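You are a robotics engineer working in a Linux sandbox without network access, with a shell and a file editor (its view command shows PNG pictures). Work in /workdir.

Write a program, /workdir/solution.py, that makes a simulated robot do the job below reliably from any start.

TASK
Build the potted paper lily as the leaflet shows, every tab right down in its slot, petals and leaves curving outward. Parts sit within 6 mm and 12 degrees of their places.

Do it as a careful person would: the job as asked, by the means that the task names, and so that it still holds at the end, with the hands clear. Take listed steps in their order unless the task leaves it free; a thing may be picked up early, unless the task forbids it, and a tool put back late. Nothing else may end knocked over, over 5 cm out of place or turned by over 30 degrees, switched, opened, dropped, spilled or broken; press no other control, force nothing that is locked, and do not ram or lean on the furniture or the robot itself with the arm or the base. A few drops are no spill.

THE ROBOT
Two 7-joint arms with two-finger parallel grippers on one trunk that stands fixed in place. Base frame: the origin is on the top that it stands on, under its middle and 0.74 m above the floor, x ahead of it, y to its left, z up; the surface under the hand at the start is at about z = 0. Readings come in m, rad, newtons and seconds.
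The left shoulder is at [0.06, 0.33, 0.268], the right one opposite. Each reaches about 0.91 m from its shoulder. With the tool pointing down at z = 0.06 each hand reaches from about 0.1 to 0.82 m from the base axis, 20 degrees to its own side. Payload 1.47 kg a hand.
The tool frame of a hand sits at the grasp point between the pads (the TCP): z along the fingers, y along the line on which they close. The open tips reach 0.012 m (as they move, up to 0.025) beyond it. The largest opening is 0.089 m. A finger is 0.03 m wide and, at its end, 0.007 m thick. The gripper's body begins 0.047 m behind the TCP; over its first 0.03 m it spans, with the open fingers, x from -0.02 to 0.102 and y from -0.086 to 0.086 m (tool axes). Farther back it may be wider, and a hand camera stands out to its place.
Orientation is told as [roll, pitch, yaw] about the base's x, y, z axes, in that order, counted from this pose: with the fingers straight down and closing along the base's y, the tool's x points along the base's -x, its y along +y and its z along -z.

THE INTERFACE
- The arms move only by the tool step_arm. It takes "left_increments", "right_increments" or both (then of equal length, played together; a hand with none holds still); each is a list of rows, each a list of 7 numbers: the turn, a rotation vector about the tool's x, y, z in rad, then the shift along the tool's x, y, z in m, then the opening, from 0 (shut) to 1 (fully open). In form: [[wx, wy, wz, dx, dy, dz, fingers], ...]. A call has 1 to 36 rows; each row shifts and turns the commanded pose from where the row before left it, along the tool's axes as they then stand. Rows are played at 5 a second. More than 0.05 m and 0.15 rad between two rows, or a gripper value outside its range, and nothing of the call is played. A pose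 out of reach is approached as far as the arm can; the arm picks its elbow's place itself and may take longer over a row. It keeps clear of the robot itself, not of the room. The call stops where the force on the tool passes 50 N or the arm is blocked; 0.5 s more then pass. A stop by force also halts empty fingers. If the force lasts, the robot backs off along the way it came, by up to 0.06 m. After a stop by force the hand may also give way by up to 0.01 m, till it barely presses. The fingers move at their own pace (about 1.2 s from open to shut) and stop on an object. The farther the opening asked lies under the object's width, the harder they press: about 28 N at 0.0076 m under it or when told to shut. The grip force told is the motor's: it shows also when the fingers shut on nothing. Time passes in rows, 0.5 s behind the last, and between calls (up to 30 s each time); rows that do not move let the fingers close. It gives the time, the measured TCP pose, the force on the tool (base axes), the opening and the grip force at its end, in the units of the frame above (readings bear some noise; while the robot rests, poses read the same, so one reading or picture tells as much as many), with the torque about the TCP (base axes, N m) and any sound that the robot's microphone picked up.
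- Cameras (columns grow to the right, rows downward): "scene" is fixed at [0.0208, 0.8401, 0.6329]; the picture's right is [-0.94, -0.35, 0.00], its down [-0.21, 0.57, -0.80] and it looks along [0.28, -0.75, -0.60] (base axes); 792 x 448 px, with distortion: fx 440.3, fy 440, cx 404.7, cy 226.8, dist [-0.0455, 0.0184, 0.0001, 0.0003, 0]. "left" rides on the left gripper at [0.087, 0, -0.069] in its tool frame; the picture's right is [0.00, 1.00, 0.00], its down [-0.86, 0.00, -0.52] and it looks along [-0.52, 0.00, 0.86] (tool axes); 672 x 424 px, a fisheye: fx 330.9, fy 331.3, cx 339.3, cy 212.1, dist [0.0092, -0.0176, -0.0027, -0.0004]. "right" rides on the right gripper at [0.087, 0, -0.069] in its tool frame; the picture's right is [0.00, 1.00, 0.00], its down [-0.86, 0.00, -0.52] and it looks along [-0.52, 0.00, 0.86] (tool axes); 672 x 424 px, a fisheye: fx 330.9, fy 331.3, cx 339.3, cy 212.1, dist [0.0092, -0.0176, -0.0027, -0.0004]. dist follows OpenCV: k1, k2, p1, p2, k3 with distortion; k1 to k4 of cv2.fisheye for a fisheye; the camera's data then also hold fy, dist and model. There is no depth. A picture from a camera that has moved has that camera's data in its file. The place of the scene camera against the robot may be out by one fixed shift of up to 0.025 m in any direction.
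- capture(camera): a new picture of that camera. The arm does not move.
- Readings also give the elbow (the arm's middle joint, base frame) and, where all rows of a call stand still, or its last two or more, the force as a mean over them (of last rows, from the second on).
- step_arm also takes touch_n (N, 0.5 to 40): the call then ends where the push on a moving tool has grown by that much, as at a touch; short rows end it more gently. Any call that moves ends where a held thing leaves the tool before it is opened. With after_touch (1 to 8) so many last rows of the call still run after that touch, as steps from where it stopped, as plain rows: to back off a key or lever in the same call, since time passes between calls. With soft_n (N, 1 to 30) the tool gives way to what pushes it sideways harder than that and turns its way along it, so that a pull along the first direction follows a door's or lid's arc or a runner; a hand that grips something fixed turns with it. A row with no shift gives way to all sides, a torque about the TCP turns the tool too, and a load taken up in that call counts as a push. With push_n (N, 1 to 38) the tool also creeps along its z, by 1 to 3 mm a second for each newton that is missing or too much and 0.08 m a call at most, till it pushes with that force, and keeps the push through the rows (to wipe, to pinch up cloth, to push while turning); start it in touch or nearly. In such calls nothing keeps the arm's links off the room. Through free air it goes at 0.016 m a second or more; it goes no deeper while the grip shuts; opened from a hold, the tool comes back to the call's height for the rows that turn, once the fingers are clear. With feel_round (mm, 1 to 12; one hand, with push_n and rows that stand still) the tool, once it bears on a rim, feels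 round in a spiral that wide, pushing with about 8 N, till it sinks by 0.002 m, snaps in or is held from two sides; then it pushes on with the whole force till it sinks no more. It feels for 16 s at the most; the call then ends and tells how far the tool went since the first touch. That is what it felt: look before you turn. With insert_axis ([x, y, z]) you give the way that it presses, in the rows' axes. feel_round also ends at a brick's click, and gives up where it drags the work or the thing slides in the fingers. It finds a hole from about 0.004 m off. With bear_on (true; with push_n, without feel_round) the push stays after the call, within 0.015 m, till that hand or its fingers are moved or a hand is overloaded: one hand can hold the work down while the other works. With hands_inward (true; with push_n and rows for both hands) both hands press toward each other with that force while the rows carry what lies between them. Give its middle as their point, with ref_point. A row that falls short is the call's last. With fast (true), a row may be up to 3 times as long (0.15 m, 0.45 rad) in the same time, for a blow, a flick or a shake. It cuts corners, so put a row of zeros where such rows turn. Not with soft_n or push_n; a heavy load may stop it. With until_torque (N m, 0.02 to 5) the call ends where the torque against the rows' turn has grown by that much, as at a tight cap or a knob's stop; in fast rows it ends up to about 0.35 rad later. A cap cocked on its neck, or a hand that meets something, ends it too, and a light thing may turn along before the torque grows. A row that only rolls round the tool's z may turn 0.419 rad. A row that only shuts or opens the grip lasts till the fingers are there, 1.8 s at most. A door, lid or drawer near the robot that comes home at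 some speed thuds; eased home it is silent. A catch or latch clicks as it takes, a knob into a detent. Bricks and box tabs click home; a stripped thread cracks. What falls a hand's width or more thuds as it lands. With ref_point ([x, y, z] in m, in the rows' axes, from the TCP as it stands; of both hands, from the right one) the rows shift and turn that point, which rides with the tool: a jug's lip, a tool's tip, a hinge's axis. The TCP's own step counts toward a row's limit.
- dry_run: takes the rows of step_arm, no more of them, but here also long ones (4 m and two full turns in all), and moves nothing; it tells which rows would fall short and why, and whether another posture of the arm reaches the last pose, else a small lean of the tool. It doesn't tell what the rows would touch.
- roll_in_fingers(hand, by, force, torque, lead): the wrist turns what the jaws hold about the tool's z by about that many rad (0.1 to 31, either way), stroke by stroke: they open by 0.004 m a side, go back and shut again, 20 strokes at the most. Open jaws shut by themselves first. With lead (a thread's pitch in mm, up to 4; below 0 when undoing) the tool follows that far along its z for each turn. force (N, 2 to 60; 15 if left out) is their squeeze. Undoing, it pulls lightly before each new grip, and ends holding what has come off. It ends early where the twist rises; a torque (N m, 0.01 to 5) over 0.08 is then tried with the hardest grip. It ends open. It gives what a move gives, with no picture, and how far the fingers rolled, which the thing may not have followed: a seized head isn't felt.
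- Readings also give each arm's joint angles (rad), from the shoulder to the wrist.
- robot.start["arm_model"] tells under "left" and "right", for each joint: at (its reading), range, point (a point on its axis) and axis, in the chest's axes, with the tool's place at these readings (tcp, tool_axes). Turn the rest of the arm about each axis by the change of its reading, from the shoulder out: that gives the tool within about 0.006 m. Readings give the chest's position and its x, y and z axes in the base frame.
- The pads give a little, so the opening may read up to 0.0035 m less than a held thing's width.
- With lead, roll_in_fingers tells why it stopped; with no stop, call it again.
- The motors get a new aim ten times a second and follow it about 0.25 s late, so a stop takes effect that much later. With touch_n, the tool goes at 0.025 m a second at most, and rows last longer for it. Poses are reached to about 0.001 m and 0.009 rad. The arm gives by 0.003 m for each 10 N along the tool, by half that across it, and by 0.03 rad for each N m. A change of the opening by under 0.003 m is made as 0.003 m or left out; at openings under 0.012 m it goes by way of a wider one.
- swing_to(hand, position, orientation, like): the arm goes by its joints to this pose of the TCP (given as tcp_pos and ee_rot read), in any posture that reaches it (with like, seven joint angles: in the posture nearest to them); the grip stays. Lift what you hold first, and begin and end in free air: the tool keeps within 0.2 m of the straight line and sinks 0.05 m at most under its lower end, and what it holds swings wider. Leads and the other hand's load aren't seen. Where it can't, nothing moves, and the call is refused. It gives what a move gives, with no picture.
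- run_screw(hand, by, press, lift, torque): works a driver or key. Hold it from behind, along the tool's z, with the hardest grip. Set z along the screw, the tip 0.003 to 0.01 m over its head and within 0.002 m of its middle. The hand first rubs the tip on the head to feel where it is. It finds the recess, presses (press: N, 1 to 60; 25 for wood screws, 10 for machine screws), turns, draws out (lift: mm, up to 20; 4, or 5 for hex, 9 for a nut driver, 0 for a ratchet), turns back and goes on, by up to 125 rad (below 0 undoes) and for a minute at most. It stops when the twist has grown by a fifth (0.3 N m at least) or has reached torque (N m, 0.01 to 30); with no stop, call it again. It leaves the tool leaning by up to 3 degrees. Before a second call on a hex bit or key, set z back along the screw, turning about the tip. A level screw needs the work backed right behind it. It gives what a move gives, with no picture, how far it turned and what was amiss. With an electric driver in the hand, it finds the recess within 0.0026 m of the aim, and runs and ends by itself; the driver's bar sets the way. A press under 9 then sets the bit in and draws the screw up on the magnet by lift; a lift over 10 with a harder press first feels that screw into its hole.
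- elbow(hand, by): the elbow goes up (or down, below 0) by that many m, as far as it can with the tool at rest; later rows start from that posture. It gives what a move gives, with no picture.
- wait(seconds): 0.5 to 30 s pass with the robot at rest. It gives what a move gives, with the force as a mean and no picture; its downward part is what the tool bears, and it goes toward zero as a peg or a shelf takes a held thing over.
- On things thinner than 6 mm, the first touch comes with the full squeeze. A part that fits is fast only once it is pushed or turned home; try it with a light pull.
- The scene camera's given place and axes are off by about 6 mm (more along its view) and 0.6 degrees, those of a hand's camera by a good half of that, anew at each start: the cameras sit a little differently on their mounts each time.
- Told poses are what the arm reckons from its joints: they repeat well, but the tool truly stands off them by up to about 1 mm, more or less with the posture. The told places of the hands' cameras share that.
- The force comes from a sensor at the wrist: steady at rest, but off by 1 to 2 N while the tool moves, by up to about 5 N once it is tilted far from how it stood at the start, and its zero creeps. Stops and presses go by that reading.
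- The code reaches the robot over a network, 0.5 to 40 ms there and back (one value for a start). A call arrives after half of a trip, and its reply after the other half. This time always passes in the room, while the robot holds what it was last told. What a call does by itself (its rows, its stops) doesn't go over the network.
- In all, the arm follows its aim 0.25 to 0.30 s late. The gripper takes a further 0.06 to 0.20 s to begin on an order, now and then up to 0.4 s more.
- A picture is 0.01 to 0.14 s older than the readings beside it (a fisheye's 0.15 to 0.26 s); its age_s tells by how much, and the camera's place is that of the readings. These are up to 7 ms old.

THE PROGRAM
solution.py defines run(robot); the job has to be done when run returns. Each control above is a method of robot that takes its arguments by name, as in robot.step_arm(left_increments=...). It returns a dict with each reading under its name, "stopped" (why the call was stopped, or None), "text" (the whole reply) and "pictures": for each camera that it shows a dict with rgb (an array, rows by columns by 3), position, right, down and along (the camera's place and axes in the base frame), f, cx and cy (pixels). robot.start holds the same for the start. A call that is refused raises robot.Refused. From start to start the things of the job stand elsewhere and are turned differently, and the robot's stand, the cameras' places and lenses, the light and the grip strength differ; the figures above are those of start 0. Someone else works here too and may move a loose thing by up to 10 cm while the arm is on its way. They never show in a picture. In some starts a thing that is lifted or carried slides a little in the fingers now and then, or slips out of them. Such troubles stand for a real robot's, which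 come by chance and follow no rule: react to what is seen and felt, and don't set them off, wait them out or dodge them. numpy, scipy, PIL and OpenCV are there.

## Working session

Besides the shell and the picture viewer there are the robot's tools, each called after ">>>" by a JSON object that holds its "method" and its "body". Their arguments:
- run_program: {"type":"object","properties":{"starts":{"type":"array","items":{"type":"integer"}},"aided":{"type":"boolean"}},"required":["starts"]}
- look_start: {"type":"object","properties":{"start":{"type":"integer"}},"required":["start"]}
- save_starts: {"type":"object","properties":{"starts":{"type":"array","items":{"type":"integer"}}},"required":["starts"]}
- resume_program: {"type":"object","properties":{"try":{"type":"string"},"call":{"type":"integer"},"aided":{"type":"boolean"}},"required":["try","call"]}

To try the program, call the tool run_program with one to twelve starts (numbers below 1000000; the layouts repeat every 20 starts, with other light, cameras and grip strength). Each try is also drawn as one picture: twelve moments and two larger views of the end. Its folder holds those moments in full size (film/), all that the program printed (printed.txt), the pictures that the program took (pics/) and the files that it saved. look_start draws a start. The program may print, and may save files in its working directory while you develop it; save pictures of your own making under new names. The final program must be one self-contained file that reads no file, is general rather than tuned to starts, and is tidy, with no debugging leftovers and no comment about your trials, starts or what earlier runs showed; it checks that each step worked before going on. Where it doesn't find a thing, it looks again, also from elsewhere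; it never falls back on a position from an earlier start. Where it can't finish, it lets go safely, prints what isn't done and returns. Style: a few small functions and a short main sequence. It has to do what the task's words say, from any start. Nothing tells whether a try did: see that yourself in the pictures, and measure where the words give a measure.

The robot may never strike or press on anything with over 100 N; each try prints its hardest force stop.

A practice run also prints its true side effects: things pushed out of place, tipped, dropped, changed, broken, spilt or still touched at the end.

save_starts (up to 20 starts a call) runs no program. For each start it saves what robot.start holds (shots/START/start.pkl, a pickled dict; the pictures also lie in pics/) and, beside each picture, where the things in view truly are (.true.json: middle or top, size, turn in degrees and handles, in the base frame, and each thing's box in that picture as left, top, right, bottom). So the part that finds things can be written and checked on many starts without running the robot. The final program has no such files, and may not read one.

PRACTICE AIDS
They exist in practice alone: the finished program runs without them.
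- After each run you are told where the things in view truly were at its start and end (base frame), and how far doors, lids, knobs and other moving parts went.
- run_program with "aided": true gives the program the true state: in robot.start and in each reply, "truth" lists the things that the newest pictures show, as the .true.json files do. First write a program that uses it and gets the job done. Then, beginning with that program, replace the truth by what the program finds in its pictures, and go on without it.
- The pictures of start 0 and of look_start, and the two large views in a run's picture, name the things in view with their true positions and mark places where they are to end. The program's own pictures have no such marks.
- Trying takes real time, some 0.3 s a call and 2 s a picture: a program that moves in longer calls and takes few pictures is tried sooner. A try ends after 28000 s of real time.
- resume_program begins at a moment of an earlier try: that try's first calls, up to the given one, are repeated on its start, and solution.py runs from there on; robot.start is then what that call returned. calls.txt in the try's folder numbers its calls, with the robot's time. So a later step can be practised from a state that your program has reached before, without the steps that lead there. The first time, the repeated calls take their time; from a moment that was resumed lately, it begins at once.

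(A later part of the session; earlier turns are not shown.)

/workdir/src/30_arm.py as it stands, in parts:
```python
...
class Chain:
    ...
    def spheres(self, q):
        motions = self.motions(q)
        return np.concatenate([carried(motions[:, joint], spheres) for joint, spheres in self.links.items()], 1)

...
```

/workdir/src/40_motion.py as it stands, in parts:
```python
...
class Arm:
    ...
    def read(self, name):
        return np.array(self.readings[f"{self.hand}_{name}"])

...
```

```bash
cd /workdir && cat src/30_arm.py src/40_motion.py
```

```text
# ---------------------------------------------------------------- the robot's body

def beads(a, b, count, radius):
    return np.c_[np.linspace(a, b, count), np.full(count, radius)]


def hand_spheres(width):
    """Spheres (x, y, z, radius) that cover a gripper and its camera, in the tool frame."""
    y, z = width / 2, finger_tip(width)
    finger = [beads((-0.0115, y + 0.0035, z - back), (0.0115, y + 0.0035, z - back), 5, 0.0036)
              for back in (0.0035, 0.009, 0.015)]
    finger += [beads((-0.015, y + side, z), (0.015, y + side, z), 3, 0) for side in (0, 0.007)]
    finger += [beads((-0.010, y + 0.006, z - back), (0.010, y + 0.006, z - back), 3, 0.006)
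               for back in (0.023, 0.033)]
    finger += [beads((x, y + 0.011, z - 0.046), (x, y + 0.030, z - 0.063), 3, 0.009) for x in (-0.008, 0.008)]
    finger += [beads((0, y + 0.032, z - 0.065), (0, 0.04, -0.091), 4, 0.013)]
    finger = np.vstack(finger)
    body = [beads((0, -0.034, -0.068), (0, 0.034, -0.068), 5, 0.023),
            beads((0, -0.022, -0.092), (0, 0.022, -0.092), 3, 0.032),
            beads((0, 0, -0.12), (0, 0, -0.18), 3, 0.046),
            beads((-0.032, 0, -0.09), (-0.035, 0, -0.115), 2, 0.023),
            beads((0.04, 0, -0.115), (0.075, 0, -0.093), 3, 0.013),
            beads((0.092, 0, -0.078), (0.092, 0, -0.078), 1, 0.022)]
    return np.vstack([finger, finger * [1, -1, 1, 1]] + body)


def carried(frames, spheres):
    """The spheres as each of these frames carries them."""
    centres = spheres[:, :3] @ frames[..., :3, :3].swapaxes(-1, -2) + frames[..., None, :3, 3]
    return np.concatenate([centres, np.broadcast_to(spheres[:, 3:], centres.shape[:-1] + (1,))], -1)


def sphere_gap(many, others):
    """For each set of spheres, its least distance to the others."""
    flat = many.reshape(-1, 4)
    gaps = (cdist(flat[:, :3], others[:, :3]) - others[:, 3]).min(1) - flat[:, 3]
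    return gaps.reshape(many.shape[:-1]).min(-1)


POLE = np.vstack([beads((0, 0, 0.02), (0, 0, 0.07), 2, 0.05), beads((0.03, 0, 0.1), (-0.1, 0, 0.1), 5, 0.04),
                  beads((-0.03, 0, 0.12), (-0.17, 0, 0.75), 16, 0.045), [(-0.15, 0, 0.85, 0.09)]])


class Chain:
    """The kinematics of one arm; postures come in arrays of shape (n, 7)."""

    def __init__(self, start, hand):
        model = start["arm_model"][hand]
        chest = pose(start["chest position"], np.array(start["chest axes"]).T)
        self.zero = np.array(model["at"])
        self.low, self.high = np.array(model["range"]).T
        self.points = apply(chest, model["point"])
        self.axes = unit(np.array(model["axis"]) @ chest[:3, :3].T)
        tool_axes = Rotation.from_matrix(np.array(model["tool_axes"]).T).as_matrix()
        self.tool = chest @ pose(model["tcp"], tool_axes)
        p, a = self.points, self.axes
        self.column = beads(p[0] * [1, 1, 0.08], p[0] * [1, 1, 0.75], 6, 0.066)
        bend = p[4] - a[4] * ((p[4] - p[3]) @ a[4] - 0.04)
        upper = [beads(p[1] - 0.05 * a[1], p[1] + 0.05 * a[1], 3, 0.066), beads(p[1], p[2], 6, 0.068)[1:]]
        fore = [beads(p[3] - 0.05 * a[3], p[3] + 0.05 * a[3], 3, 0.06), beads(bend, p[4], 6, 0.064)[:-1]]
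        wrist = [beads(p[5] - 0.045 * a[5], p[5] + 0.045 * a[5], 3, 0.054),
                 beads(*apply(self.tool, [(0, 0, -0.21), (0, 0, -0.26)]), 2, 0.05)]
        self.links = {1: np.vstack(upper), 3: np.vstack(fore), 5: np.vstack(wrist)}

    def motions(self, q):
        """How each link has moved from where the model tells it."""
        spins = Rotation.from_rotvec(((q - self.zero)[..., None] * self.axes).reshape(-1, 3)).as_matrix()
        steps = np.tile(np.eye(4), (len(q), 7, 1, 1))
        steps[..., :3, :3] = spins.reshape(-1, 7, 3, 3)
        steps[..., :3, 3] = self.points - np.einsum("njab,jb->nja", steps[..., :3, :3], self.points)
        for joint in range(1, 7):
            steps[:, joint] = steps[:, joint - 1] @ steps[:, joint]
        return steps

    def tool_pose(self, q):
        return self.motions(np.atleast_2d(q))[:, 6] @ self.tool

    def spheres(self, q):
        motions = self.motions(q)
        return np.concatenate([carried(motions[:, joint], spheres) for joint, spheres in self.links.items()], 1)

    def strain(self, q):
        """How awkward postures are (an elbow far from upright, joints near their ends), and the slope of that."""
        over = q - np.clip(q, self.low + 2 * SPARE, self.high - 2 * SPARE)
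        weights = np.array([0.15, 0.15, 0.5, 0, 0.05, 0, 0])
        return (weights * q ** 2 + 12 * over ** 2).sum(-1), weights * q + 12 * over

    def solve(self, targets, q, relax=0.25, rounds=45):
        """Postures, sought from q on, that put the tool at the targets, and which of them do."""
        q = np.array(q, float)
        for count in range(rounds):
            motions = self.motions(q)
            tool = motions[:, 6] @ self.tool
            miss = np.c_[targets[:, :3, 3] - tool[:, :3, 3],
                         0.3 * Rotation.from_matrix(targets[:, :3, :3] @ tool[:, :3, :3].swapaxes(1, 2)).as_rotvec()]
            axes = np.einsum("njab,jb->nja", motions[..., :3, :3], self.axes)
            points = np.einsum("njab,jb->nja", motions[..., :3, :3], self.points) + motions[..., :3, 3]
            slopes = np.concatenate([np.cross(axes, tool[:, None, :3, 3] - points), 0.3 * axes], 2)
            ease = -np.clip(relax * self.strain(q)[1], -0.2, 0.2) * (count < rounds - 6)
            wanted = miss - np.einsum("nji,nj->ni", slopes, ease)
            damping = (0.05 * (miss ** 2).sum(1) + 1e-5)[:, None, None] * np.eye(6)
            step = ease + (slopes @ np.linalg.solve(slopes.swapaxes(1, 2) @ slopes + damping, wanted[..., None]))[..., 0]
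            q += step / np.maximum(1, np.abs(step).max(1, keepdims=True) / 0.6)
            q = (q + np.pi) % (2 * np.pi) - np.pi
        return q, np.linalg.norm(miss, axis=1) < 0.3 * MM


# ---------------------------------------------------------------- moving among things

def box(centre, half):
    return shift(*centre), np.array(half)


BOARD = [box((0.045, 0, 0), (0.15, 0.37, 0.009)),
         *(box((-0.055, y, 0), (0.015, 0.095, 0.024)) for y in (0.23, -0.23)),
         *(box((0.095, y, 0), (0.02, 0.02, 0.024)) for y in (0.17, -0.15))]
OUT_OF_BOUNDS = [(shift(0.222, -0.02) @ turn("y", 24) @ shift(0.15, 0, 0.145), np.array([0.15, 0.3, 0.15])),
                 box((0.92, 0, 0), (0.5, 2, 2)), box((0, -1.22, 0), (2, 0.5, 2))]
POT = Shape([rod((9, 56, 56, 71), (42, 53, 56, 56), ORANGE, sides=24), rod((71, 95, 104, 121), (8, 8, 26, 26), GREEN)])


@dataclass(eq=False)
class Part:
    kind: Kind
    frame: np.ndarray
    seat: Seat = None

    @property
    def middle(self):
        return apply(self.frame, self.kind.shape.middle)


class Room:
    """What is known of the table: the board, the pot, the parts, and the space to stay out of."""

    def __init__(self):
        self.board = self.pot = None
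        self.parts = []

    def distance(self, points, ignore=None):
        """How far points are from everything but one part."""
        flat = points.reshape(-1, 3)
        if self.board is None:
            x, y, z = np.moveaxis(points, -1, 0)
            return np.min([z - 0.16, np.maximum(z - 0.27, 0.52 - x), 0.68 - x, 0.55 + y], 0)
        beyond = [np.abs(apply(inv(self.board @ frame), flat)) - half for frame, half in BOARD + OUT_OF_BOUNDS]
        radial = np.linalg.norm(flat[:, :2] - self.pot[:2, 3], axis=1)
        beyond += [np.c_[radial - radius, np.abs(flat[:, 2] - z) - half]
                   for radius, z, half in ((0.056, 0, 0.071), (0.009, 0.09, 0.02), (0.026, 0.108, 0.013))]
        gaps = [np.linalg.norm(np.maximum(b, 0), axis=1) + np.minimum(b.max(1), 0) for b in beyond] + [flat[:, 2]]
        clouds = [apply(part.frame, part.kind.shape.cloud) for part in self.parts if part is not ignore]
        if clouds:
            gaps.append(cKDTree(np.vstack(clouds)).query(flat, distance_upper_bound=0.09)[0])
        return np.min(gaps, 0).reshape(points.shape[:-1])

    def clearance(self, spheres, ignore=None):
        return (self.distance(spheres[..., :3], ignore) - spheres[..., 3]).min(-1)


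REACH = np.array([0.5, 0.5, 0.35, 0.4, 0.25, 0.3, 0.12])
SPARE = np.array([0.3, 0.2, 0.3, 0.1, 0.3, 0.2, 0.3])


@dataclass
class Plan:
    """The posture from which an arm follows one of the lines offered to it."""
    cost: float
    index: int
    posture: np.ndarray
    line: np.ndarray


class Arm:
    """One arm with its gripper, its camera and the part that it holds."""

    def __init__(self, robot, readings, room, hand):
        self.robot, self.readings, self.room, self.hand = robot, readings, room, hand
        self.chain = Chain(robot.start, hand)
        self.side = 1 if hand == "left" else -1
        self.aim, self.opening, self.rest = self.tool, self.read("width"), self.posture
        self.mount = np.eye(4)
        self.other = self.load = self.hold = None

    def read(self, name):
        return np.array(self.readings[f"{self.hand}_{name}"])

    @property
    def posture(self):
        return self.read("joint angles")

    @property
    def tool(self):
        return pose(self.read("tcp_pos"), Rotation.from_euler("xyz", self.read("ee_rot")).as_matrix()) @ DOWN

    def call(self, control, **arguments):
        try:
            reply = getattr(self.robot, control)(**arguments)
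        except self.robot.Refused as refusal:
            raise Setback(f"{control} was refused: {refusal}") from refusal
        self.readings.update(reply)
        if reply.get("stopped"):
            self.aim = self.tool
            raise Setback(f"the {self.hand} arm {reply['stopped']}")
        return reply

    def hand_shape(self, width=None, kind=None, hold=None):
        """Spheres over the hand and over a part in it, in the tool frame; by default as they are now."""
        if width is None:
            width = max(self.opening, self.read("width"))
            kind, hold = self.load and self.load.kind, self.hold
        cloud = apply(hold, kind.shape.cloud[::5]) if kind else np.zeros((0, 3))
        return np.vstack([hand_spheres(width), np.c_[cloud, np.full(len(cloud), MM)]])

    def body(self, posture, hand=None):
        posture = posture[None]
        hand = carried(self.chain.tool_pose(posture), self.hand_shape() if hand is None else hand)
        return np.vstack([self.chain.column, self.chain.spheres(posture)[0], hand[0]])

    def clearance(self, postures, hand, beside, ignore=None):
        """The least gap in each posture to the room, to the arm's own links, and to the spheres beside it."""
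        links, hand = self.chain.spheres(postures), carried(self.chain.tool_pose(postures), hand)
        outer = np.concatenate([links[:, 8:], hand], 1)
        folds = [np.linalg.norm(a[:, :, None, :3] - b[:, None, :, :3], axis=-1) - a[:, :, None, 3] - b[:, None, :, 3]
                 for a, b in ((outer[:, 8:], links[:, :8]), (hand[:, -1:], links[:, 8:16]))]
        return np.min([self.room.clearance(outer, ignore), self.room.clearance(links[:, :8]),
                       sphere_gap(outer, np.vstack([POLE, beside, self.chain.column])),
                       sphere_gap(links[:, :8], np.vstack([POLE, beside])), *(fold.min((1, 2)) for fold in folds)], 0)

    def seeds(self, targets, count):
        """Postures from which to seek each target: the present one and others at random."""
        way = targets[:, :2, 3] - 0.2 * targets[:, :2, 2] - self.chain.points[0, :2]
        seeds = rng.normal((0, -0.2, 0, 1.8, 0, 1.1, 0), (0.3, 0.3, 0.4, 0.4, 1.2, 0.4, 1.7), (len(targets), count, 7))
        seeds[..., 0] -= np.arctan2(way[:, 1], way[:, 0])[:, None]
        seeds[:, -2:, 4:6] = (-2.3, -1), (2.3, -1)
        seeds[:, 0] = self.posture
        return seeds.reshape(-1, 7)

    def plan(self, lines, hand=None, costs=0.0, ignore=None, beside=None, margin=MM):
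        """The best way to follow one of these lines of tool poses, or None. Hands may differ from line to line."""
        lines = np.array(lines).reshape(len(lines), -1, 4, 4)
        hand = self.hand_shape() if hand is None else np.array(hand)
        hands = np.broadcast_to(hand, (len(lines), *hand.shape[-2:]))
        beside = self.other.body(self.other.rest, hand_spheres(0.06)) if beside is None else beside
        spheres = np.array([carried(*pair) for pair in zip(lines, hands)])
        gaps = self.room.clearance(spheres, ignore)
        costs = costs + 0.003 / np.maximum(gaps.min(1), 1e-4)
        fit = np.flatnonzero((gaps.min(1) > margin) & (gaps[:, 0] > 5 * MM))
        fit = fit[np.argsort(costs[fit])]
        for batch in np.array_split(fit, range(40, len(fit), 40))[:6] if len(fit) else []:
            count = max(8, 60 // len(batch))
            chosen = np.repeat(batch, count)
            q, good = self.chain.solve(lines[chosen, 0], self.seeds(lines[batch, 0], count))
            track = [q]
            for step in range(1, lines.shape[1]):
                q, reached = self.chain.solve(lines[chosen, step], q, 0, 6)
                good &= reached & (np.abs(q - track[-1]).max(1) < 0.5)
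                track.append(q)
            track = np.stack(track, 1)
            good &= (np.minimum(track - self.chain.low, self.chain.high - track) > SPARE).all((1, 2))
            total = costs[chosen] + self.chain.strain(track)[0].max(1) + 0.03 * ((track[:, 0] - self.posture) ** 2).sum(1)
            for k in np.flatnonzero(good)[np.argsort(total[good])]:
                if self.clearance(track[k], hands[chosen[k]], beside, ignore).min() > margin:
                    return Plan(total[k], chosen[k], track[k, 0], lines[chosen[k]])
        return None

    def route(self, goal):
        """Postures by way of which the arm gets to the goal in straight moves of its joints."""
        hand, beside = self.hand_shape(), self.other.body(self.other.posture)
        ends = np.array([self.posture, goal])
        at_ends = self.clearance(ends, hand, beside, self.load)

        def free(postures):
            wanted = (0.7 * at_ends - MM + 0.04 * cdist(postures, ends)).min(1)
            return self.clearance(postures, hand, beside, self.load) > np.minimum(wanted, 0.025)

        def open_between(a, b):
            postures = np.linspace(a, b, int(np.linalg.norm((a - b) * REACH) / 0.012) + 3)
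            return all(free(postures[first::4]).all() for first in (2, 0, 1, 3) if first < len(postures))

        if open_between(*ends):
            return [goal]
        raised = [self.chain.solve(shift(z=z) @ self.chain.tool_pose(ends), ends, 0, 12)[0] for z in (0.05, 0.12, 0.22)]
        raised = np.vstack(raised)
        mixes = rng.dirichlet(np.full(7, 0.4), 240) @ np.vstack([raised, self.rest])
        others = np.vstack([raised, self.rest, mixes + rng.normal(0, 0.3, mixes.shape) * rng.uniform(0, 2, (240, 1))])
        others = np.clip(others, self.chain.low + 0.2, self.chain.high - 0.2)
        nodes = np.vstack([ends, others[free(others)]])
        lengths, tried = cdist(nodes * REACH, nodes * REACH) ** 1.3 + 0.1, set()
        for _ in range(250):
            before = dijkstra(lengths, indices=1, return_predecessors=True)[1]
            path = [0]
            while path[-1] != 1 and before[path[-1]] >= 0:
                path.append(before[path[-1]])
            if path[-1] != 1:
                break
            for a, b in itertools.pairwise(path):
                if (a, b) not in tried and not open_between(nodes[a], nodes[b]):
                    lengths[a, b] = lengths[b, a] = np.inf
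                    break
                tried.add((a, b))
            else:
                return nodes[path[1:]]
        raise Setback(f"the {self.hand} arm finds no free way")

    def swing(self, goal, target=None):
        """Goes to a posture through free air, in hops so short that the robot takes the way that was checked."""
        for via in self.route(goal):
            count = int(np.abs((via - self.posture) * (1, 1, 1, 1, 0.7, 0.7, 0.35)).max() / 0.9) + 1
            for hop in np.linspace(self.posture, via, count + 1)[1:]:
                self.aim = target if target is not None and np.allclose(hop, goal) else self.chain.tool_pose(hop)[0]
                angles = Rotation.from_matrix((self.aim @ inv(DOWN))[:3, :3]).as_euler("xyz")
                self.call("swing_to", hand=self.hand, position=self.aim[:3, 3].tolist(), orientation=angles.tolist(),
                          like=hop.tolist())

    def go(self, plan):
        if plan is None:
            raise Setback(f"the {self.hand} arm cannot get there")
        self.swing(plan.posture, plan.line[0])

    def slide(self, target, pace=0.012, still=0, **guard):
        """Moves the tool in a straight line, by this much a row."""
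        shifted, turned = target[:3, 3] - self.aim[:3, 3], untwist(inv(self.aim) @ target)[3:]
        count = int(np.clip(max(np.linalg.norm(shifted) / pace, np.linalg.norm(turned) / 0.08) + 1, 1, 32))
        axes = (self.aim @ twist(np.outer(np.arange(count) / count, np.r_[0, 0, 0, turned])))[:, :3, :3]
        rows = [[*turned / count, *shifted @ a / count] for a in axes] + [[0] * 6] * still
        self.aim = target
        self.play(rows, **guard)

    def play(self, rows, **guard):
        rows = [[*map(float, row), float(min(1, self.opening / 0.089))] for row in rows]
        self.call("step_arm", **{f"{self.hand}_increments": rows}, **guard)

    def jaws(self, width):
        self.opening = width
        self.play([[0] * 6])

    def park(self):
        if np.abs(self.posture - self.rest).max() > 0.1:
            self.swing(self.rest)

    def snap(self):
        """A picture, with the robot's own body marked as hiding what lies behind it."""
        self.call("wait", seconds=0.5)
        view = View(self.call("capture", camera=self.hand)["pictures"][self.hand], self.mount)
        own = carried(self.tool, hand_spheres(self.read("width")))[:-7]
        view.hide_spheres(np.vstack([own, self.chain.column, POLE[:10],
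                                     self.other.body(self.other.posture, hand_spheres(self.other.read("width")))]))
        return view


def sight(target, azimuth, elevation, distance, roll=0):
    """The tool pose from which the hand's camera looks at a point, the fingers above it if it is not rolled."""
    eye = shift(*target) @ turn("z", azimuth) @ turn("y", -elevation) @ shift(distance)
    return eye @ turn("y", -90) @ turn("z", roll - 90) @ inv(CAMERA)
```

```bash
cd /workdir && cat src/50_survey.py dev/e5.py dev/debug.py dev/lib.py dev/build.sh
```

```text
# ---------------------------------------------------------------- finding things

def look(arm, targets, azimuths, elevations, distance, rolls=(0, 60, -60, 120, -120, 180), beside=None):
    """A picture from the handiest of these viewpoints."""
    poses = [sight(*way, distance, roll) for *way, roll in itertools.product(targets, azimuths, elevations, rolls)]
    arm.go(arm.plan(poses, beside=beside, margin=0.015))
    return arm.snap()


def take_turn(arm):
    arm.other.park()
    return arm


def first_sight(arms):
    """The pot's pose but for sixths of a turn, and the view that showed it."""
    for x, y in ((0.28, 0.2), (0.33, 0.12), (0.25, 0.32), (0.3, 0.03)):
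        for arm in arms:
            with contextlib.suppress(Setback):
                view = look(arm, [(x, arm.side * y, 0)], [180], [90], 0.46, (0, 180), arm.other.body(arm.other.posture))
                head = spot_head(view, np.array([0.3, arm.side * y]), (0.22, 0.45))
                if head is not None:
                    return head, view
    raise Setback("the pot is not to be seen")


def fit_board(views, guess):
    """The board's pose, by its wooden racks and the rim of its mat."""
    square = np.stack(np.meshgrid(np.linspace(-1, 1, 5), np.linspace(-1, 1, 21), 1), -1).reshape(-1, 3)
    wood = np.vstack([apply(frame, square * half * (0.9, 0.95, 1)) for frame, half in BOARD[1:]])
    rim, (frame, half) = square[np.abs(square[:, :2]).max(1) == 1], BOARD[0]
    tests = [(wood, WOOD, 1), *((apply(frame, rim * (half + (out, out, 0))), MAT, -np.sign(out)) for out in (-0.006, 0.006))]
    for size in (0.05, 0.02, 0.006, 0.002):
        frames = guess @ twist(np.vstack([np.zeros(6), rng.normal(0, size, (400, 6)) * (1, 1, 0, 0, 0, 2)]))
        scores = 0
        for view, (points, colour, sign) in itertools.product(views, tests):
            pixels = view.project(carried(frames, points))
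            scores += sign * (sample(cv2.GaussianBlur(view.maps[colour], (0, 0), 1 + 150 * size), pixels)
                              * view.within(pixels)).mean(1)
        guess = frames[scores.argmax()]
    return guess


def calibrate(arm, views, pot):
    """Finds how the camera sits on its mount from views of the holes in the head; gives the pot's pose."""
    sightings = []
    for view in views:
        head = spot_head(view, pot[:2, 3], (0.04, 0.04))
        if head is not None:
            head = head @ turn("z", 60 * round(heading(inv(head) @ pot) / 60))
            holes = [(seat, spot_hole(view, head @ seat.frame, seat.kind is STAMEN, 2.5 * MM)) for seat in SEATS[1:]]
            sightings += [(view, seat.frame[:3, 3], view.project(hole)) for seat, hole in holes if hole is not None]
    if len({id(view) for view, _, _ in sightings}) < 3:
        raise Setback("the head of the pot is not seen well enough")

    def misses(x):
        for view in views:
            view.frame = view.told @ twist(x[:6])
        placed = pot @ twist([x[6], x[7], x[8], 0, 0, x[9]])
        return np.concatenate([view.project(apply(placed, point)) - pixel for view, point, pixel in sightings]
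                              + [x / (0.004, 0.004, 0.004, 0.006, 0.006, 0.006, 1, 1, 0.0005, 10)])

    x = least_squares(misses, np.zeros(10), x_scale=MM).x
    misses(x)
    arm.mount = twist(x[:6])
    return pot @ twist([x[6], x[7], 0, 0, 0, x[9]])


def face_soil_slot(pot, views):
    """The pot's pose, turned by that sixth which points its x at the slot in the soil."""
    turns = [pot @ turn("z", angle) for angle in range(0, 360, 60)]
    votes = [sum(spot_hole(view, frame @ SEATS[0].frame, False, 2.5 * MM) is not None for view in views) for frame in turns]
    if max(votes) == 0:
        raise Setback("the slot in the soil is not to be seen")
    return turns[np.argmax(votes)]


def overview(arm, room, x=0.0):
    """Pictures from high over this arm's half of the table."""
    views = []
    for offsets in ((0.42, 0.36, 0.3), (0.14, 0.18, 0.22)):
        for offset in offsets:
            with contextlib.suppress(Setback):
                target = (0.24 + x, room.board[1, 3] + arm.side * offset, 0)
                views.append(look(arm, [target], [180], [90], 0.42, (0, 180, 30, -30, 150, -150)))
                break
    return views


def get_bearings(arms, room):
    """Finds the pot and the board, calibrates both cameras on the pot, and gives the views taken."""
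    room.pot, view = first_sight(arms)
    room.board = fit_board([view], shift(*room.pot[:3, 3]))
    for arm in arms:
        y = arm.side * max(0.3, arm.side * room.board[1, 3] + 0.4)
        poses = [shift(0.27, y, 0.36) @ turn("z", angle) @ DOWN for angle in range(90, 271, 45)]
        plan = arm.plan(poses, beside=arm.other.chain.column)
        arm.rest = plan.posture if plan else arm.rest
    views, pots = [], []
    for arm in arms:
        own, head = overview(take_turn(arm), room), room.pot[:3, 3] + (0, 0, HEAD_HEIGHT)
        for azimuth, distance in ((0, 0.15), (120, 0.2), (240, 0.15)):
            with contextlib.suppress(Setback):
                own.append(look(arm, [head], np.add(azimuth, (-25, 0, 25)), (55, 65), distance))
        pots.append(calibrate(arm, own, room.pot))
        views += own
    room.pot = face_soil_slot(pots[0] @ twist(untwist(inv(pots[0]) @ pots[1]) / 2), views)
    room.board = fit_board(views, room.board)
    return views


def hide_known(room, views, ignore=None):
    for view in views:
        view.hide_shape(POT, room.pot)
        for part in room.parts:
            if part is not ignore:
                view.hide_shape(part.kind.shape, part.frame)


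def convincing(shares):
    shares = shares[~np.isnan(shares)]
    return len(shares) > 0 and np.median(shares) > 0.55


def find_parts(room, views):
    """Adds the parts that these views show and that are not yet known."""
    hide_known(room, views)
    grid = np.mgrid[-0.37:0.22:0.008, -0.7:0.68:0.008, 0.006:0.2:0.008].reshape(3, -1).T
    grid = apply(room.board, grid)
    for kind in (STAMEN, SPRAY, PETAL):
        failed = [np.full(3, np.inf)]
        while len(failed) < 8 and sum(part.kind is kind for part in room.parts) < sum(s.kind is kind for s in SEATS):
            place = next((p for p in clusters(views, kind.colour, grid) if cdist([p], failed).min() > 0.02), None)
            if place is None:
                break
            showing = sorted((view for view in views if view.shows(place)), key=lambda v: np.linalg.norm(v.eye - place))
            frame, shares = recognise(kind.shape, showing[:4], place)
            if convincing(shares):
                room.parts.append(Part(kind, frame))
                for view in views:
                    view.hide_shape(kind.shape, frame)
            else:
                failed.append(place)
def run(robot):
    robot = Recorder(robot); room = Room(); readings = dict(robot.start)
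    arms = [Arm(robot, readings, room, h) for h in HANDS]; arms[0].other, arms[1].other = arms[1], arms[0]
    t = time.time()
    views = get_bearings(arms, room)
    print('pot', room.pot[:3, 3], heading(room.pot), 'board', room.board[:3, 3], heading(room.board), time.time() - t, readings['clock'])
    for a in arms: print(untwist(a.mount) * 1000)
    find_parts(room, views)
    for p in room.parts: print(p.kind.name, p.middle, heading(p.frame), np.degrees(np.arccos(p.frame[2, 2])))
    if abs(room.pot[1, 3] - .075) > .02: return
    arm = take_turn(arms[0]); g = PETAL.final[0]
    base = room.pot @ SEATS[6].frame @ shift(.06, 0, .03) @ g.frame
    arm.go(arm.plan([base])); out = []
    for i in range(16):
        arm.slide(shift(*rng.normal(0, 1.0 * MM, 3)) @ base); v = arm.snap()
        H = [spot_hole(v, room.pot @ s.frame, s.kind is STAMEN, 3 * MM) for s in SEATS[1:]]
        e = np.mean([h - (room.pot @ s.frame)[:3, 3] for h, s in zip(H, SEATS[1:]) if h is not None], 0)
        head = room.pot[:3, 3] + [0, 0, HEAD_HEIGHT]; d = apply(arm.aim @ inv(arm.tool), head) - head
        out.append(np.r_[e[:2], d] * 1000)
    print(np.array(out), np.std(out, 0))
    SPARE[6] = .03
    for q7 in (2.4, 2.6, 2.75, 2.9):
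        q = np.array([-0.2, -0.2, 0, 1.9, 0, 1.05, -q7]); q[5] = q[3] + q[1] * 1; T = arm.chain.tool_pose(q)[0]
        T = shift(.38, .33, .3) @ turn('z', 180 - np.degrees(q7)) @ DOWN
        q = arm.chain.solve(T[None], np.array([[0, -.3, 0, 2., 0, 1.4, -q7]]), 0)[0][0]
        log('q7 test', q); arm.swing(q)
        T = arm.aim
        for i in range(6): arm.slide(shift(0, 0, -.001 * (i + 1)) @ T)
        arm.slide(shift(0, 0, -.08) @ T); arm.slide(T)
# ---- dev only: records every call so that a run can be replayed offline
import pickle, time, traceback
np.set_printoptions(precision=3, suppress=True, linewidth=200)
LOG = open('log.txt', 'w')
def log(*a):
    print(*a, file=LOG); LOG.flush()
class Recorder:
    def __init__(s, robot):
        s.robot, s.start, s.Refused, s.file, s.n, s.truth = robot, robot.start, robot.Refused, open('rec.pkl', 'wb'), 0, []
        s.save(robot.start)
    def save(s, x):
        if isinstance(x, dict) and x.get('pictures'):
            x = dict(x); x['pictures'] = {k: dict(p, rgb=cv2.imencode('.png', p['rgb'])[1]) for k, p in x['pictures'].items()}
        pickle.dump(x, s.file); s.file.flush()
    def __getattr__(s, name):
        def f(**kw):
            s.n += 1
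            try: r = getattr(s.robot, name)(**kw)
            except s.Refused as e:
                s.save((name, kw)); s.save(str(e)); log(s.n, name, 'REFUSED', e); raise
            s.save((name, kw)); s.save(r); s.truth = r.get('truth', s.truth)
            h = kw.get('hand') or ('left' if 'left_increments' in kw else 'right' if 'right_increments' in kw else None)
            if h and h + '_tcp_pos' in r:
                q = np.array(r[h + '_joint angles'])
                log(s.n, r['clock'], name[:5], h[0], np.array(r[h + '_tcp_pos']) * 1000, 'q', q.round(2), 'F', r[h + '_wrist_force'], 'w', r[h + '_width'], r[h + '_grasp_force'],
                    ('dq %.3f' % np.abs(q - kw['like']).max()) if 'like' in kw else '', r['stopped'] or '')
            elif name == 'capture': log(s.n, 'capture', kw['camera'])
            return r
        return f
import sys,glob,pickle,os,json,time; sys.path.insert(0,'/workdir/dev')
for f in sorted(glob.glob('/workdir/src/*.py')): exec(compile(open(f).read(),f,'exec'))
np.set_printoptions(precision=3,suppress=True,linewidth=170)
def sheet(T,cols,out):
    T=list(T)
    while len(T)%cols: T.append(0*T[0])
    cv2.imwrite(out,np.vstack([np.hstack(T[i:i+cols]) for i in range(0,len(T),cols)]))
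def tile(view,shape,frame,size=320,gam=.7,marks=()):
    p=view.outline(shape,frame)[1]
    if len(p)<2: return np.zeros((size,size,3),np.uint8)
    q=np.vstack([p]+[np.atleast_2d(m) for m in marks])
    m=(q.min(0)+q.max(0))/2; z=size/((q.max(0)-q.min(0)).max()+20); A=np.array([[z,0,size/2-z*m[0]],[0,z,size/2-z*m[1]]])
    im=cv2.warpAffine((255*(view.image[:,:,::-1]/255.)**gam).astype(np.uint8),A,(size,size),flags=cv2.INTER_CUBIC)
    for u in p*z+A[:,2]: cv2.circle(im,tuple(np.round(u).astype(int)),1,(255,255,0),-1)
    for m in marks:
        for u in np.atleast_2d(m)*z+A[:,2]: cv2.circle(im,tuple(np.round(u).astype(int)),1,(255,0,255),-1)
    return im
CAL0=np.load('/workdir/dev/cal0.npy')
def old(f):
    d=pickle.load(open('/workdir/runs/'+f+'.pkl','rb')); h,p=list(d['pictures'].items())[0]
    v=View(p,twist(CAL0[:6] if h=='left' else CAL0[6:12])); v.d=d; return v
def fit_model(make,x,sig,items,poses,reaches,hold=None,free_shift=2.5):
    x0=x.copy(); P0=np.array(poses); dp=np.zeros((len(poses),6)); sh=np.zeros((len(items),2)); bias=np.zeros(1)
    for reach in reaches:
        S=make(x); obs=[]; tree=None
        for n,(v,k) in enumerate(items):
            pts,spots,nrm,col=v.outline(S,P0[k]@twist(dp[k])); d,ok=v.edges(spots+sh[n],nrm,col,reach+.5)
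            dist,idx=cKDTree(S.vertices).query(pts,2); w=dist[:,::-1]/dist.sum(1,keepdims=True); rest=pts-(S.vertices[idx]*w[...,None]).sum(1)
            obs.append((idx[ok],w[ok],rest[ok],nrm[ok],(spots+sh[n]+nrm*d[:,None])[ok]))
        def res(y):
            V=make(y[:len(x)],True); D=y[len(x):len(x)+dp.size].reshape(-1,6); H=y[len(x)+dp.size:-1].reshape(-1,2); out=[]
            for n,((v,k),(idx,w,rest,nrm,q)) in enumerate(zip(items,obs)):
                out.append(((v.project(apply(P0[k]@twist(D[k]),(V[idx]*w[...,None]).sum(1)+rest))+H[n]-q)*nrm).sum(1)+0*y[-1])
            return np.concatenate(out+[y[-1:]*100,np.tile((y[:len(x)]-x0)/sig*.3,3),np.tile(H.ravel()/free_shift*1,8),np.tile((D*(hold if hold is not None else 1e-3)).ravel(),30)])
        s=least_squares(res,np.r_[x,dp.ravel(),sh.ravel(),bias],x_scale='jac',loss="soft_l1",f_scale=max(.5,reach/4),max_nfev=12)
        x=s.x[:len(x)]; dp=s.x[len(x):len(x)+dp.size].reshape(-1,6); sh=s.x[len(x)+dp.size:-1].reshape(-1,2); bias=s.x[-1:]
    n=sum(len(o[0]) for o in obs); print('points',n,'median',np.median(np.abs(s.fun[:n])),'bias',bias,'shifts',sh.ravel().round(1))
    return x,[P0[k]@twist(dp[k]) for k in range(len(P0))],sh
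def maker(f):
    def make(x,quick=False): return np.vstack([m[0] for m in f(x)]) if quick else Shape(f(x))
    return make
#!/bin/bash
# build.sh            -> clean solution.py
# build.sh a.py b.py  -> solution.py with dev files appended
cd /workdir
python3 - "$@" <<'P'
import sys,glob
parts=[open(f).read().strip('\n') for f in sorted(glob.glob('src/*.py'))+sys.argv[1:]]
open('solution.py','w').write('\n\n\n'.join(parts)+'\n')
P
python3 -m py_compile solution.py && wc -l solution.py
```

```bash
cd /workdir && python3 - <<'P'
import re
s=open('src/30_arm.py').read()
s=s.replace("np.broadcast_to(spheres[:, 3:], centres.shape[:-1] + (1,))","np.broadcast_to(spheres, centres.shape[:-1] + spheres.shape[1:])[..., 3:]")
s=s.replace('"""The spheres as each of these frames carries them."""','"""The points or spheres as each of these frames carries them."""')
open('src/30_arm.py','w').write(s)
P
cat runs/006_start0/log.txt; ls runs/006_start0 runs/006_start0/pics; dev/build.sh dev/debug.py dev/e5.py
```

```text
1 2.7 swing l [291.7 224.4 369.7] q [ 0.54 -0.98 -0.03  2.44 -0.1   1.43 -1.1 ] F [-0.2, -0.1, 0.0] w 0.0889 0.1 dq 0.004 
2 5.3 swing l [241.4 199.9 356.2] q [ 0.46 -1.33  0.29  2.66 -0.02  1.34  0.59] F [-0.8, -0.6, 0.1] w 0.0889 0.0 dq 0.035 
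4 capture left
runs/006_start0:
calls.txt
film
film.png
log.txt
pics
printed.txt
rec.pkl
solution.py

runs/006_start0/pics:
000_left.json
000_left.png
000_right.json
000_right.png
000_scene.json
000_scene.png
005_left.json
005_left.png
1037 solution.py
```

>>> {"method": "run_program", "body": {"starts": [0,3,18], "aided": true}}

```text
start 0: the program crashed; ended at 66 s after 44 calls; force stops 0; side effects: none; picture: runs/007_start0/film.png
truly, at the start (base frame, m): leaf spray middle [0.41, -0.116, 0.035], turned -90.0 degrees; stamen bunch middle [0.475, 0.177, 0.019], turned 124.0 degrees; lily petal middle [0.178, 0.166, 0.01], turned -7.0 degrees; lily petal middle [0.3, 0.305, 0.048], turned 0.0 degrees; lily petal middle [0.254, 0.471, 0.008], turned -115.0 degrees; lily petal middle [0.198, -0.087, 0.016], turned -7.0 degrees; lily petal middle [0.3, -0.155, 0.048], turned 0.0 degrees; lily petal middle [0.146, -0.2, 0.008], turned -5.0 degrees; lily leaflet middle [0.635, 0.075, 0.133], turned -90.0 degrees; lily pot middle [0.315, 0.075, 0.065], turned -90.0 degrees; lily project board middle [0.36, 0.075, 0.012], turned -90.0 degrees
truly, at the end (base frame, m): leaf spray middle [0.41, -0.116, 0.035], turned -90.0 degrees; stamen bunch middle [0.475, 0.177, 0.019], turned 124.0 degrees; lily petal middle [0.178, 0.166, 0.01], turned -7.0 degrees; lily petal middle [0.3, 0.305, 0.048], turned 0.0 degrees; lily petal middle [0.254, 0.471, 0.008], turned -115.0 degrees; lily petal middle [0.198, -0.087, 0.016], turned -7.0 degrees; lily petal middle [0.3, -0.155, 0.048], turned 0.0 degrees; lily petal middle [0.146, -0.2, 0.008], turned -5.0 degrees; lily pot middle [0.315, 0.075, 0.065], turned -90.0 degrees; lily project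 board middle [0.36, 0.075, 0.012], turned -90.0 degrees; lily leaflet middle [0.635, 0.075, 0.133], turned -90.0 degrees
pot [0.316 0.074 0.   ] -90.11375412129773 board [0.316 0.075 0.   ] -0.05856450314814178 52.212623596191406 47.4
[ 2.922 -0.329  5.316  4.902 -6.296 -6.035]
[-0.44   0.488 -2.111 -4.729  0.669  2.521]
stamen bunch [0.472 0.183 0.019] -134.9614714360922 83.90086303102642
leaf spray [ 0.41  -0.103  0.051] -88.46993670993453 4.534089967530484
petal [ 0.292 -0.155  0.066] -0.4641457356224307 4.476067779491234
petal [0.292 0.304 0.065] -0.17590353044206272 4.730773560007911
petal [ 0.186 -0.102  0.017] -7.488209560141977 83.7339931127074
petal [0.244 0.487 0.012] -117.8520596816768 77.19950350685363
petal [ 0.135 -0.216  0.014] -5.449312678055898 78.20482373540878
petal [0.166 0.152 0.013] -7.748545971741555 77.83632842305276
  return _methods._mean(a, axis=axis, dtype=dtype,
  ret = ret.dtype.type(ret / rcount)
Traceback (most recent call last):
  File "solution.py", line 1027, in run
    out.append(np.r_[e[:2], d] * 1000)
                     ~^^^^
IndexError: invalid index to scalar variable.

start 3: the program ran to its end; ended at 47 s after 41 calls; force stops 0; side effects: none; picture: runs/007_start3/film.png
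truly, at the start (base frame, m): leaf spray middle [0.41, -0.016, 0.035], turned -90.0 degrees; stamen bunch middle [0.458, 0.181, 0.019], turned 101.0 degrees; lily petal middle [0.196, 0.257, 0.011], turned 86.0 degrees; lily petal middle [0.3, 0.405, 0.048], turned 0.0 degrees; lily petal middle [0.22, 0.56, 0.007], turned -70.0 degrees; lily petal middle [0.151, 0.007, 0.008], turned -41.0 degrees; lily petal middle [0.3, -0.055, 0.048], turned 0.0 degrees; lily petal middle [0.111, -0.169, 0.008], turned -12.0 degrees; lily pot middle [0.315, 0.175, 0.065], turned -90.0 degrees; lily project board middle [0.36, 0.175, 0.012], turned -90.0 degrees; lily leaflet middle [0.636, 0.162, 0.133], turned -87.0 degrees
truly, at the end (base frame, m): leaf spray middle [0.41, -0.016, 0.035], turned -90.0 degrees; stamen bunch middle [0.458, 0.181, 0.019], turned 101.0 degrees; lily petal middle [0.196, 0.257, 0.011], turned 86.0 degrees; lily petal middle [0.3, 0.405, 0.048], turned 0.0 degrees; lily petal middle [0.22, 0.56, 0.007], turned -70.0 degrees; lily petal middle [0.151, 0.007, 0.008], turned -41.0 degrees; lily petal middle [0.3, -0.055, 0.048], turned 0.0 degrees; lily petal middle [0.111, -0.169, 0.008], turned -12.0 degrees; lily pot middle [0.315, 0.175, 0.065], turned -90.0 degrees; lily project board middle [0.36, 0.175, 0.012], turned -90.0 degrees; lily leaflet middle [0.636, 0.162, 0.133], turned -87.0 degrees
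pot [0.315 0.175 0.   ] -89.80821731049559 board [0.315 0.175 0.   ] 0.19959311479480232 51.45359516143799 46.6
[ 1.509 -2.582  0.831 -3.072 -0.837  3.753]
[-1.971  0.325 -1.572 -0.539 -0.764  1.868]
stamen bunch [0.457 0.19  0.02 ] -168.94275377510357 82.8868293754639
leaf spray [ 0.409 -0.003  0.05 ] -90.26580570795265 4.37829024739032
petal [ 0.29  -0.055  0.066] -0.28695000801496334 4.638726703746631
petal [0.289 0.405 0.066] 0.42835214436514035 4.926937341902862
petal [0.21  0.246 0.019] 86.77095111367375 69.65414965727523
petal [ 0.097 -0.183  0.014] -11.615787819979897 76.54830393901295
petal [0.132 0.001 0.015] -40.53878855321763 77.27699074733319
petal [0.201 0.564 0.013] -70.32927128548306 73.13820933197418

start 18: the program ran to its end; ended at 47 s after 39 calls; force stops 0; side effects: none; picture: runs/007_start18/film.png
truly, at the start (base frame, m): leaf spray middle [0.41, -0.416, 0.035], turned -90.0 degrees; stamen bunch middle [0.427, -0.153, 0.019], turned 112.0 degrees; lily petal middle [0.157, -0.082, 0.008], turned -101.0 degrees; lily petal middle [0.3, 0.005, 0.048], turned 0.0 degrees; lily petal middle [0.216, 0.212, 0.008], turned -80.0 degrees; lily petal middle [0.3, -0.385, 0.048], turned 0.0 degrees; lily petal middle [0.3, -0.455, 0.048], turned 0.0 degrees; lily petal middle [0.148, -0.489, 0.008], turned -28.0 degrees; lily pot middle [0.315, -0.225, 0.065], turned -90.0 degrees; lily project board middle [0.36, -0.225, 0.012], turned -90.0 degrees; lily leaflet middle [0.636, -0.315, 0.133], turned -92.0 degrees
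truly, at the end (base frame, m): leaf spray middle [0.41, -0.416, 0.035], turned -90.0 degrees; stamen bunch middle [0.427, -0.153, 0.019], turned 112.0 degrees; lily petal middle [0.157, -0.082, 0.008], turned -101.0 degrees; lily petal middle [0.3, 0.005, 0.048], turned 0.0 degrees; lily petal middle [0.216, 0.212, 0.008], turned -80.0 degrees; lily petal middle [0.3, -0.385, 0.048], turned 0.0 degrees; lily petal middle [0.3, -0.455, 0.048], turned 0.0 degrees; lily petal middle [0.148, -0.489, 0.008], turned -28.0 degrees; lily pot middle [0.315, -0.225, 0.065], turned -90.0 degrees; lily project board middle [0.36, -0.225, 0.012], turned -90.0 degrees; lily leaflet middle [0.636, -0.315, 0.133], turned -92.0 degrees
pot [ 0.315 -0.225  0.   ] -89.97828326926104 board [ 0.315 -0.223  0.   ] -0.03608576134051745 47.7326078414917 47.1
[-1.533 -0.195  2.282 -1.075  3.762 -0.084]
[-2.11   2.086 -4.877 -5.436  4.742  1.69 ]
stamen bunch [ 0.424 -0.145  0.021] 31.542173132388932 84.45625249464467
leaf spray [ 0.41  -0.402  0.05 ] -90.23437417941233 4.239156477621189
petal [ 0.291 -0.385  0.066] 0.35475082328420277 4.629909310167816
petal [ 0.291 -0.455  0.066] -0.13851051020204616 4.8746131962559645
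petal [0.29  0.005 0.066] -0.056639530059537535 4.745995898014907
petal [ 0.142 -0.069  0.014] -100.55549562326523 76.69571865826158
petal [ 0.132 -0.498  0.014] -27.430466873856787 76.5917603022751
petal [0.198 0.219 0.014] -80.04298559932593 74.79564752149015
```

```bash
cd /workdir && cat runs/007_start0/log.txt; ls runs/007_start0/pics
```

```text
1 2.8 swing l [292.  224.6 369.2] q [ 0.54 -0.98 -0.03  2.44 -0.09  1.42 -1.1 ] F [0.1, 0.0, 0.0] w 0.0889 0.1 dq 0.002 
2 5.4 swing l [241.2 199.7 355.7] q [ 0.45 -1.34  0.29  2.66 -0.01  1.34  0.59] F [-1.0, -0.8, 0.1] w 0.0889 0.0 dq 0.033 
4 capture left
5 9.3 swing r [ 400.  -205.8  374.4] q [ 0.26 -0.38  0.1   2.   -0.01  1.53 -2.  ] F [0.0, 0.0, -0.1] w 0.0889 0.1 dq 0.018 
6 10.6 swing r [ 269.9 -326.3  359.6] q [-0.05 -0.91  0.04  2.36  0.03  1.68 -1.6 ] F [0.1, -0.2, 0.1] w 0.0889 0.1 dq 0.027 
7 13.4 swing l [273.5 474.6 315.6] q [-0.21 -0.47 -0.02  2.26 -0.37  1.76  2.4 ] F [0.1, -0.7, 0.8] w 0.0889 0.1 dq 0.023 
9 capture left
10 15.9 swing l [282.8 308.2 321.8] q [ 0.35 -0.78  0.14  2.44 -0.32  1.66  1.98] F [-0.5, -0.6, 0.7] w 0.0889 0.0 dq 0.018 
11 17.3 swing l [206.2 193.7 316.5] q [ 0.9  -1.07  0.3   2.62 -0.28  1.57  1.57] F [-0.8, -0.4, 0.9] w 0.0889 0.0 dq 0.028 
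13 capture left
14 20.1 swing l [308.8  71.2 180.3] q [ 0.59 -0.3   0.17  2.48  0.13  0.99  1.12] F [0.4, 0.0, 0.2] w 0.0889 0.1 dq 0.018 
16 capture left
17 23.3 swing l [311.4  96.3 221.9] q [ 0.51 -0.48  0.19  2.51  0.16  1.05  2.27] F [-0.2, 0.0, -0.6] w 0.0889 0.1 dq 0.021 
19 capture left
20 27.0 swing l [279.9  73.7 171. ] q [ 0.84 -0.5   0.25  2.75 -0.49  0.78  0.69] F [-0.2, -0.5, -0.2] w 0.0889 0.1 dq 0.009 
22 capture left
23 30.1 swing l [375.9 297.2 271.3] q [ 0.25 -0.63  0.05  2.52 -0.29  1.2   0.5 ] F [-0.9, -0.4, 0.2] w 0.0889 0.0 dq 0.013 
24 32.3 swing l [271.  472.6 360. ] q [-0.32 -0.76 -0.17  2.28 -0.11  1.61  0.33] F [0.2, 0.3, 0.0] w 0.0889 0.0 dq 0.005 
25 34.9 swing r [ 273.8 -366.3  316.1] q [ 0.64 -0.63 -0.71  2.21 -0.08  1.9  -2.5 ] F [0.3, 0.1, 0.2] w 0.0889 0.1 dq 0.002 
27 capture right
28 37.8 swing r [273.4 -85.7 315.6] q [ 0.39 -0.36  0.1   2.18  0.48  1.63 -2.19] F [0.1, -0.1, 0.0] w 0.0889 0.0 dq 0.005 
30 capture right
31 40.7 swing r [350.3  39.4 154.8] q [ 0.42  0.31  0.16  2.    0.76  1.29 -1.81] F [0.4, 0.2, 0.5] w 0.0889 0.0 dq 0.018 
33 capture right
34 43.4 swing r [308.6  75.9 224.2] q [ 0.69  0.03  0.29  2.03  0.11  1.09 -1.61] F [-0.1, 0.3, 0.1] w 0.0889 0.1 dq 0.051 
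36 capture right
37 46.4 swing r [330.9  43.8 170.3] q [ 0.61 -0.06  0.19  2.37  0.7   0.73 -2.51] F [0.1, 0.0, 0.1] w 0.0889 0.1 dq 0.070 
39 capture right
40 61.3 swing r [ 269.5 -326.3  360.1] q [-0.06 -0.91  0.04  2.36  0.03  1.68 -1.6 ] F [0.1, 0.2, -0.2] w 0.0889 0.0 dq 0.033 
41 64.5 swing l [316.1 191.4 223.9] q [ 0.4  -0.63  0.08  2.61  0.05  1.16 -1.12] F [-0.1, 0.0, -0.3] w 0.0889 0.1 dq 0.013 
42 65.3 step_ l [315.3 193.4 224.9] q [ 0.4  -0.64  0.08  2.61  0.05  1.17 -1.13] F [0.0, 0.0, 0.1] w 0.0889 0.1  
44 capture left
000_left.json
000_left.png
000_right.json
000_right.png
000_scene.json
000_scene.png
005_left.json
005_left.png
011_left.json
011_left.png
016_left.json
016_left.png
020_left.json
020_left.png
023_left.json
023_left.png
027_left.json
027_left.png
033_right.json
033_right.png
037_right.json
037_right.png
040_right.json
040_right.png
044_right.json
044_right.png
047_right.json
047_right.png
053_left.json
053_left.png
```

View /workdir/runs/007_start0/pics/053_left.png

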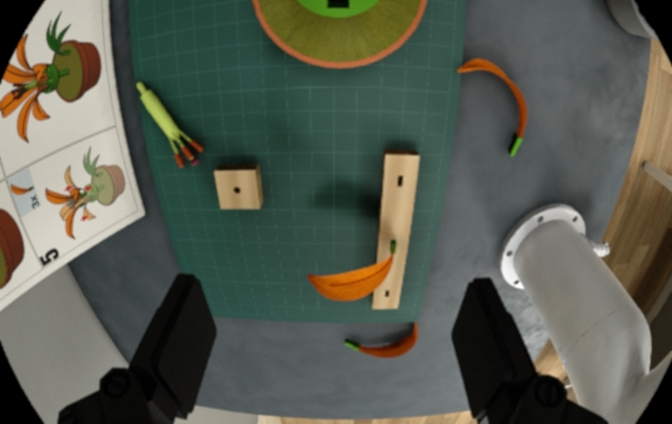

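```bash
cd /workdir && sed -i 's/shift(.06, 0, .03)/shift(.03, 0, .03)/; s/^    find_parts(room, views)/    #/' dev/e5.py && dev/build.sh dev/debug.py dev/e5.py
```

```text
1037 solution.py
```

>>> {"method": "run_program", "body": {"starts": [0], "aided": true}}

```text
start 0: the program ran to its end; ended at 120 s after 125 calls; force stops 0; side effects: none; picture: runs/008_start0/film.png
truly, at the start (base frame, m): leaf spray middle [0.41, -0.116, 0.035], turned -90.0 degrees; stamen bunch middle [0.475, 0.177, 0.019], turned 124.0 degrees; lily petal middle [0.178, 0.166, 0.01], turned -7.0 degrees; lily petal middle [0.3, 0.305, 0.048], turned 0.0 degrees; lily petal middle [0.254, 0.471, 0.008], turned -115.0 degrees; lily petal middle [0.198, -0.087, 0.016], turned -7.0 degrees; lily petal middle [0.3, -0.155, 0.048], turned 0.0 degrees; lily petal middle [0.146, -0.2, 0.008], turned -5.0 degrees; lily leaflet middle [0.635, 0.075, 0.133], turned -90.0 degrees; lily pot middle [0.315, 0.075, 0.065], turned -90.0 degrees; lily project board middle [0.36, 0.075, 0.012], turned -90.0 degrees
truly, at the end (base frame, m): leaf spray middle [0.41, -0.116, 0.035], turned -90.0 degrees; stamen bunch middle [0.475, 0.177, 0.019], turned 124.0 degrees; lily petal middle [0.178, 0.166, 0.01], turned -7.0 degrees; lily petal middle [0.3, 0.305, 0.048], turned 0.0 degrees; lily petal middle [0.254, 0.471, 0.008], turned -115.0 degrees; lily petal middle [0.198, -0.087, 0.016], turned -7.0 degrees; lily petal middle [0.3, -0.155, 0.048], turned 0.0 degrees; lily petal middle [0.146, -0.2, 0.008], turned -5.0 degrees; lily pot middle [0.315, 0.075, 0.065], turned -90.0 degrees; lily project board middle [0.36, 0.075, 0.012], turned -90.0 degrees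; lily leaflet middle [0.635, 0.075, 0.133], turned -90.0 degrees
pot [0.315 0.075 0.   ] -90.1504965355657 board [0.315 0.074 0.   ] -0.10634850697650997 47.5114209651947 46.5
[ 3.093 -0.427  5.156  4.313 -7.054 -5.864]
[-0.788  0.46  -2.46  -1.203  0.252  3.685]
[[-0.518  0.032 -0.585  0.118  0.191]
 [-0.52   0.014 -0.583  0.089 -0.145]
 [-0.519 -0.183 -0.357  0.391  0.376]
 [-0.411 -0.139 -0.526  0.156  0.405]
 [-0.494  0.182 -0.446  0.108  0.158]
 [-0.705 -0.149 -0.44   0.037  0.052]
 [-0.684  0.12  -0.753  0.018 -0.208]
 [-0.706  0.108 -1.088  0.378 -0.141]
 [-0.674 -0.05  -0.109  0.275 -0.148]
 [-0.413 -0.103 -0.02  -0.001 -0.314]
 [-0.439  0.094 -0.416 -0.219  0.235]
 [-0.659  0.145 -0.5   -0.17  -0.479]
 [-0.612 -0.067  0.01  -0.579  0.439]
 [-0.635 -0.092  0.228  0.008  0.381]
 [-0.635 -0.092 -0.447  0.018 -0.334]
 [-0.6    0.086  0.191 -0.516  0.131]] [0.1   0.114 0.337 0.263 0.285]
```

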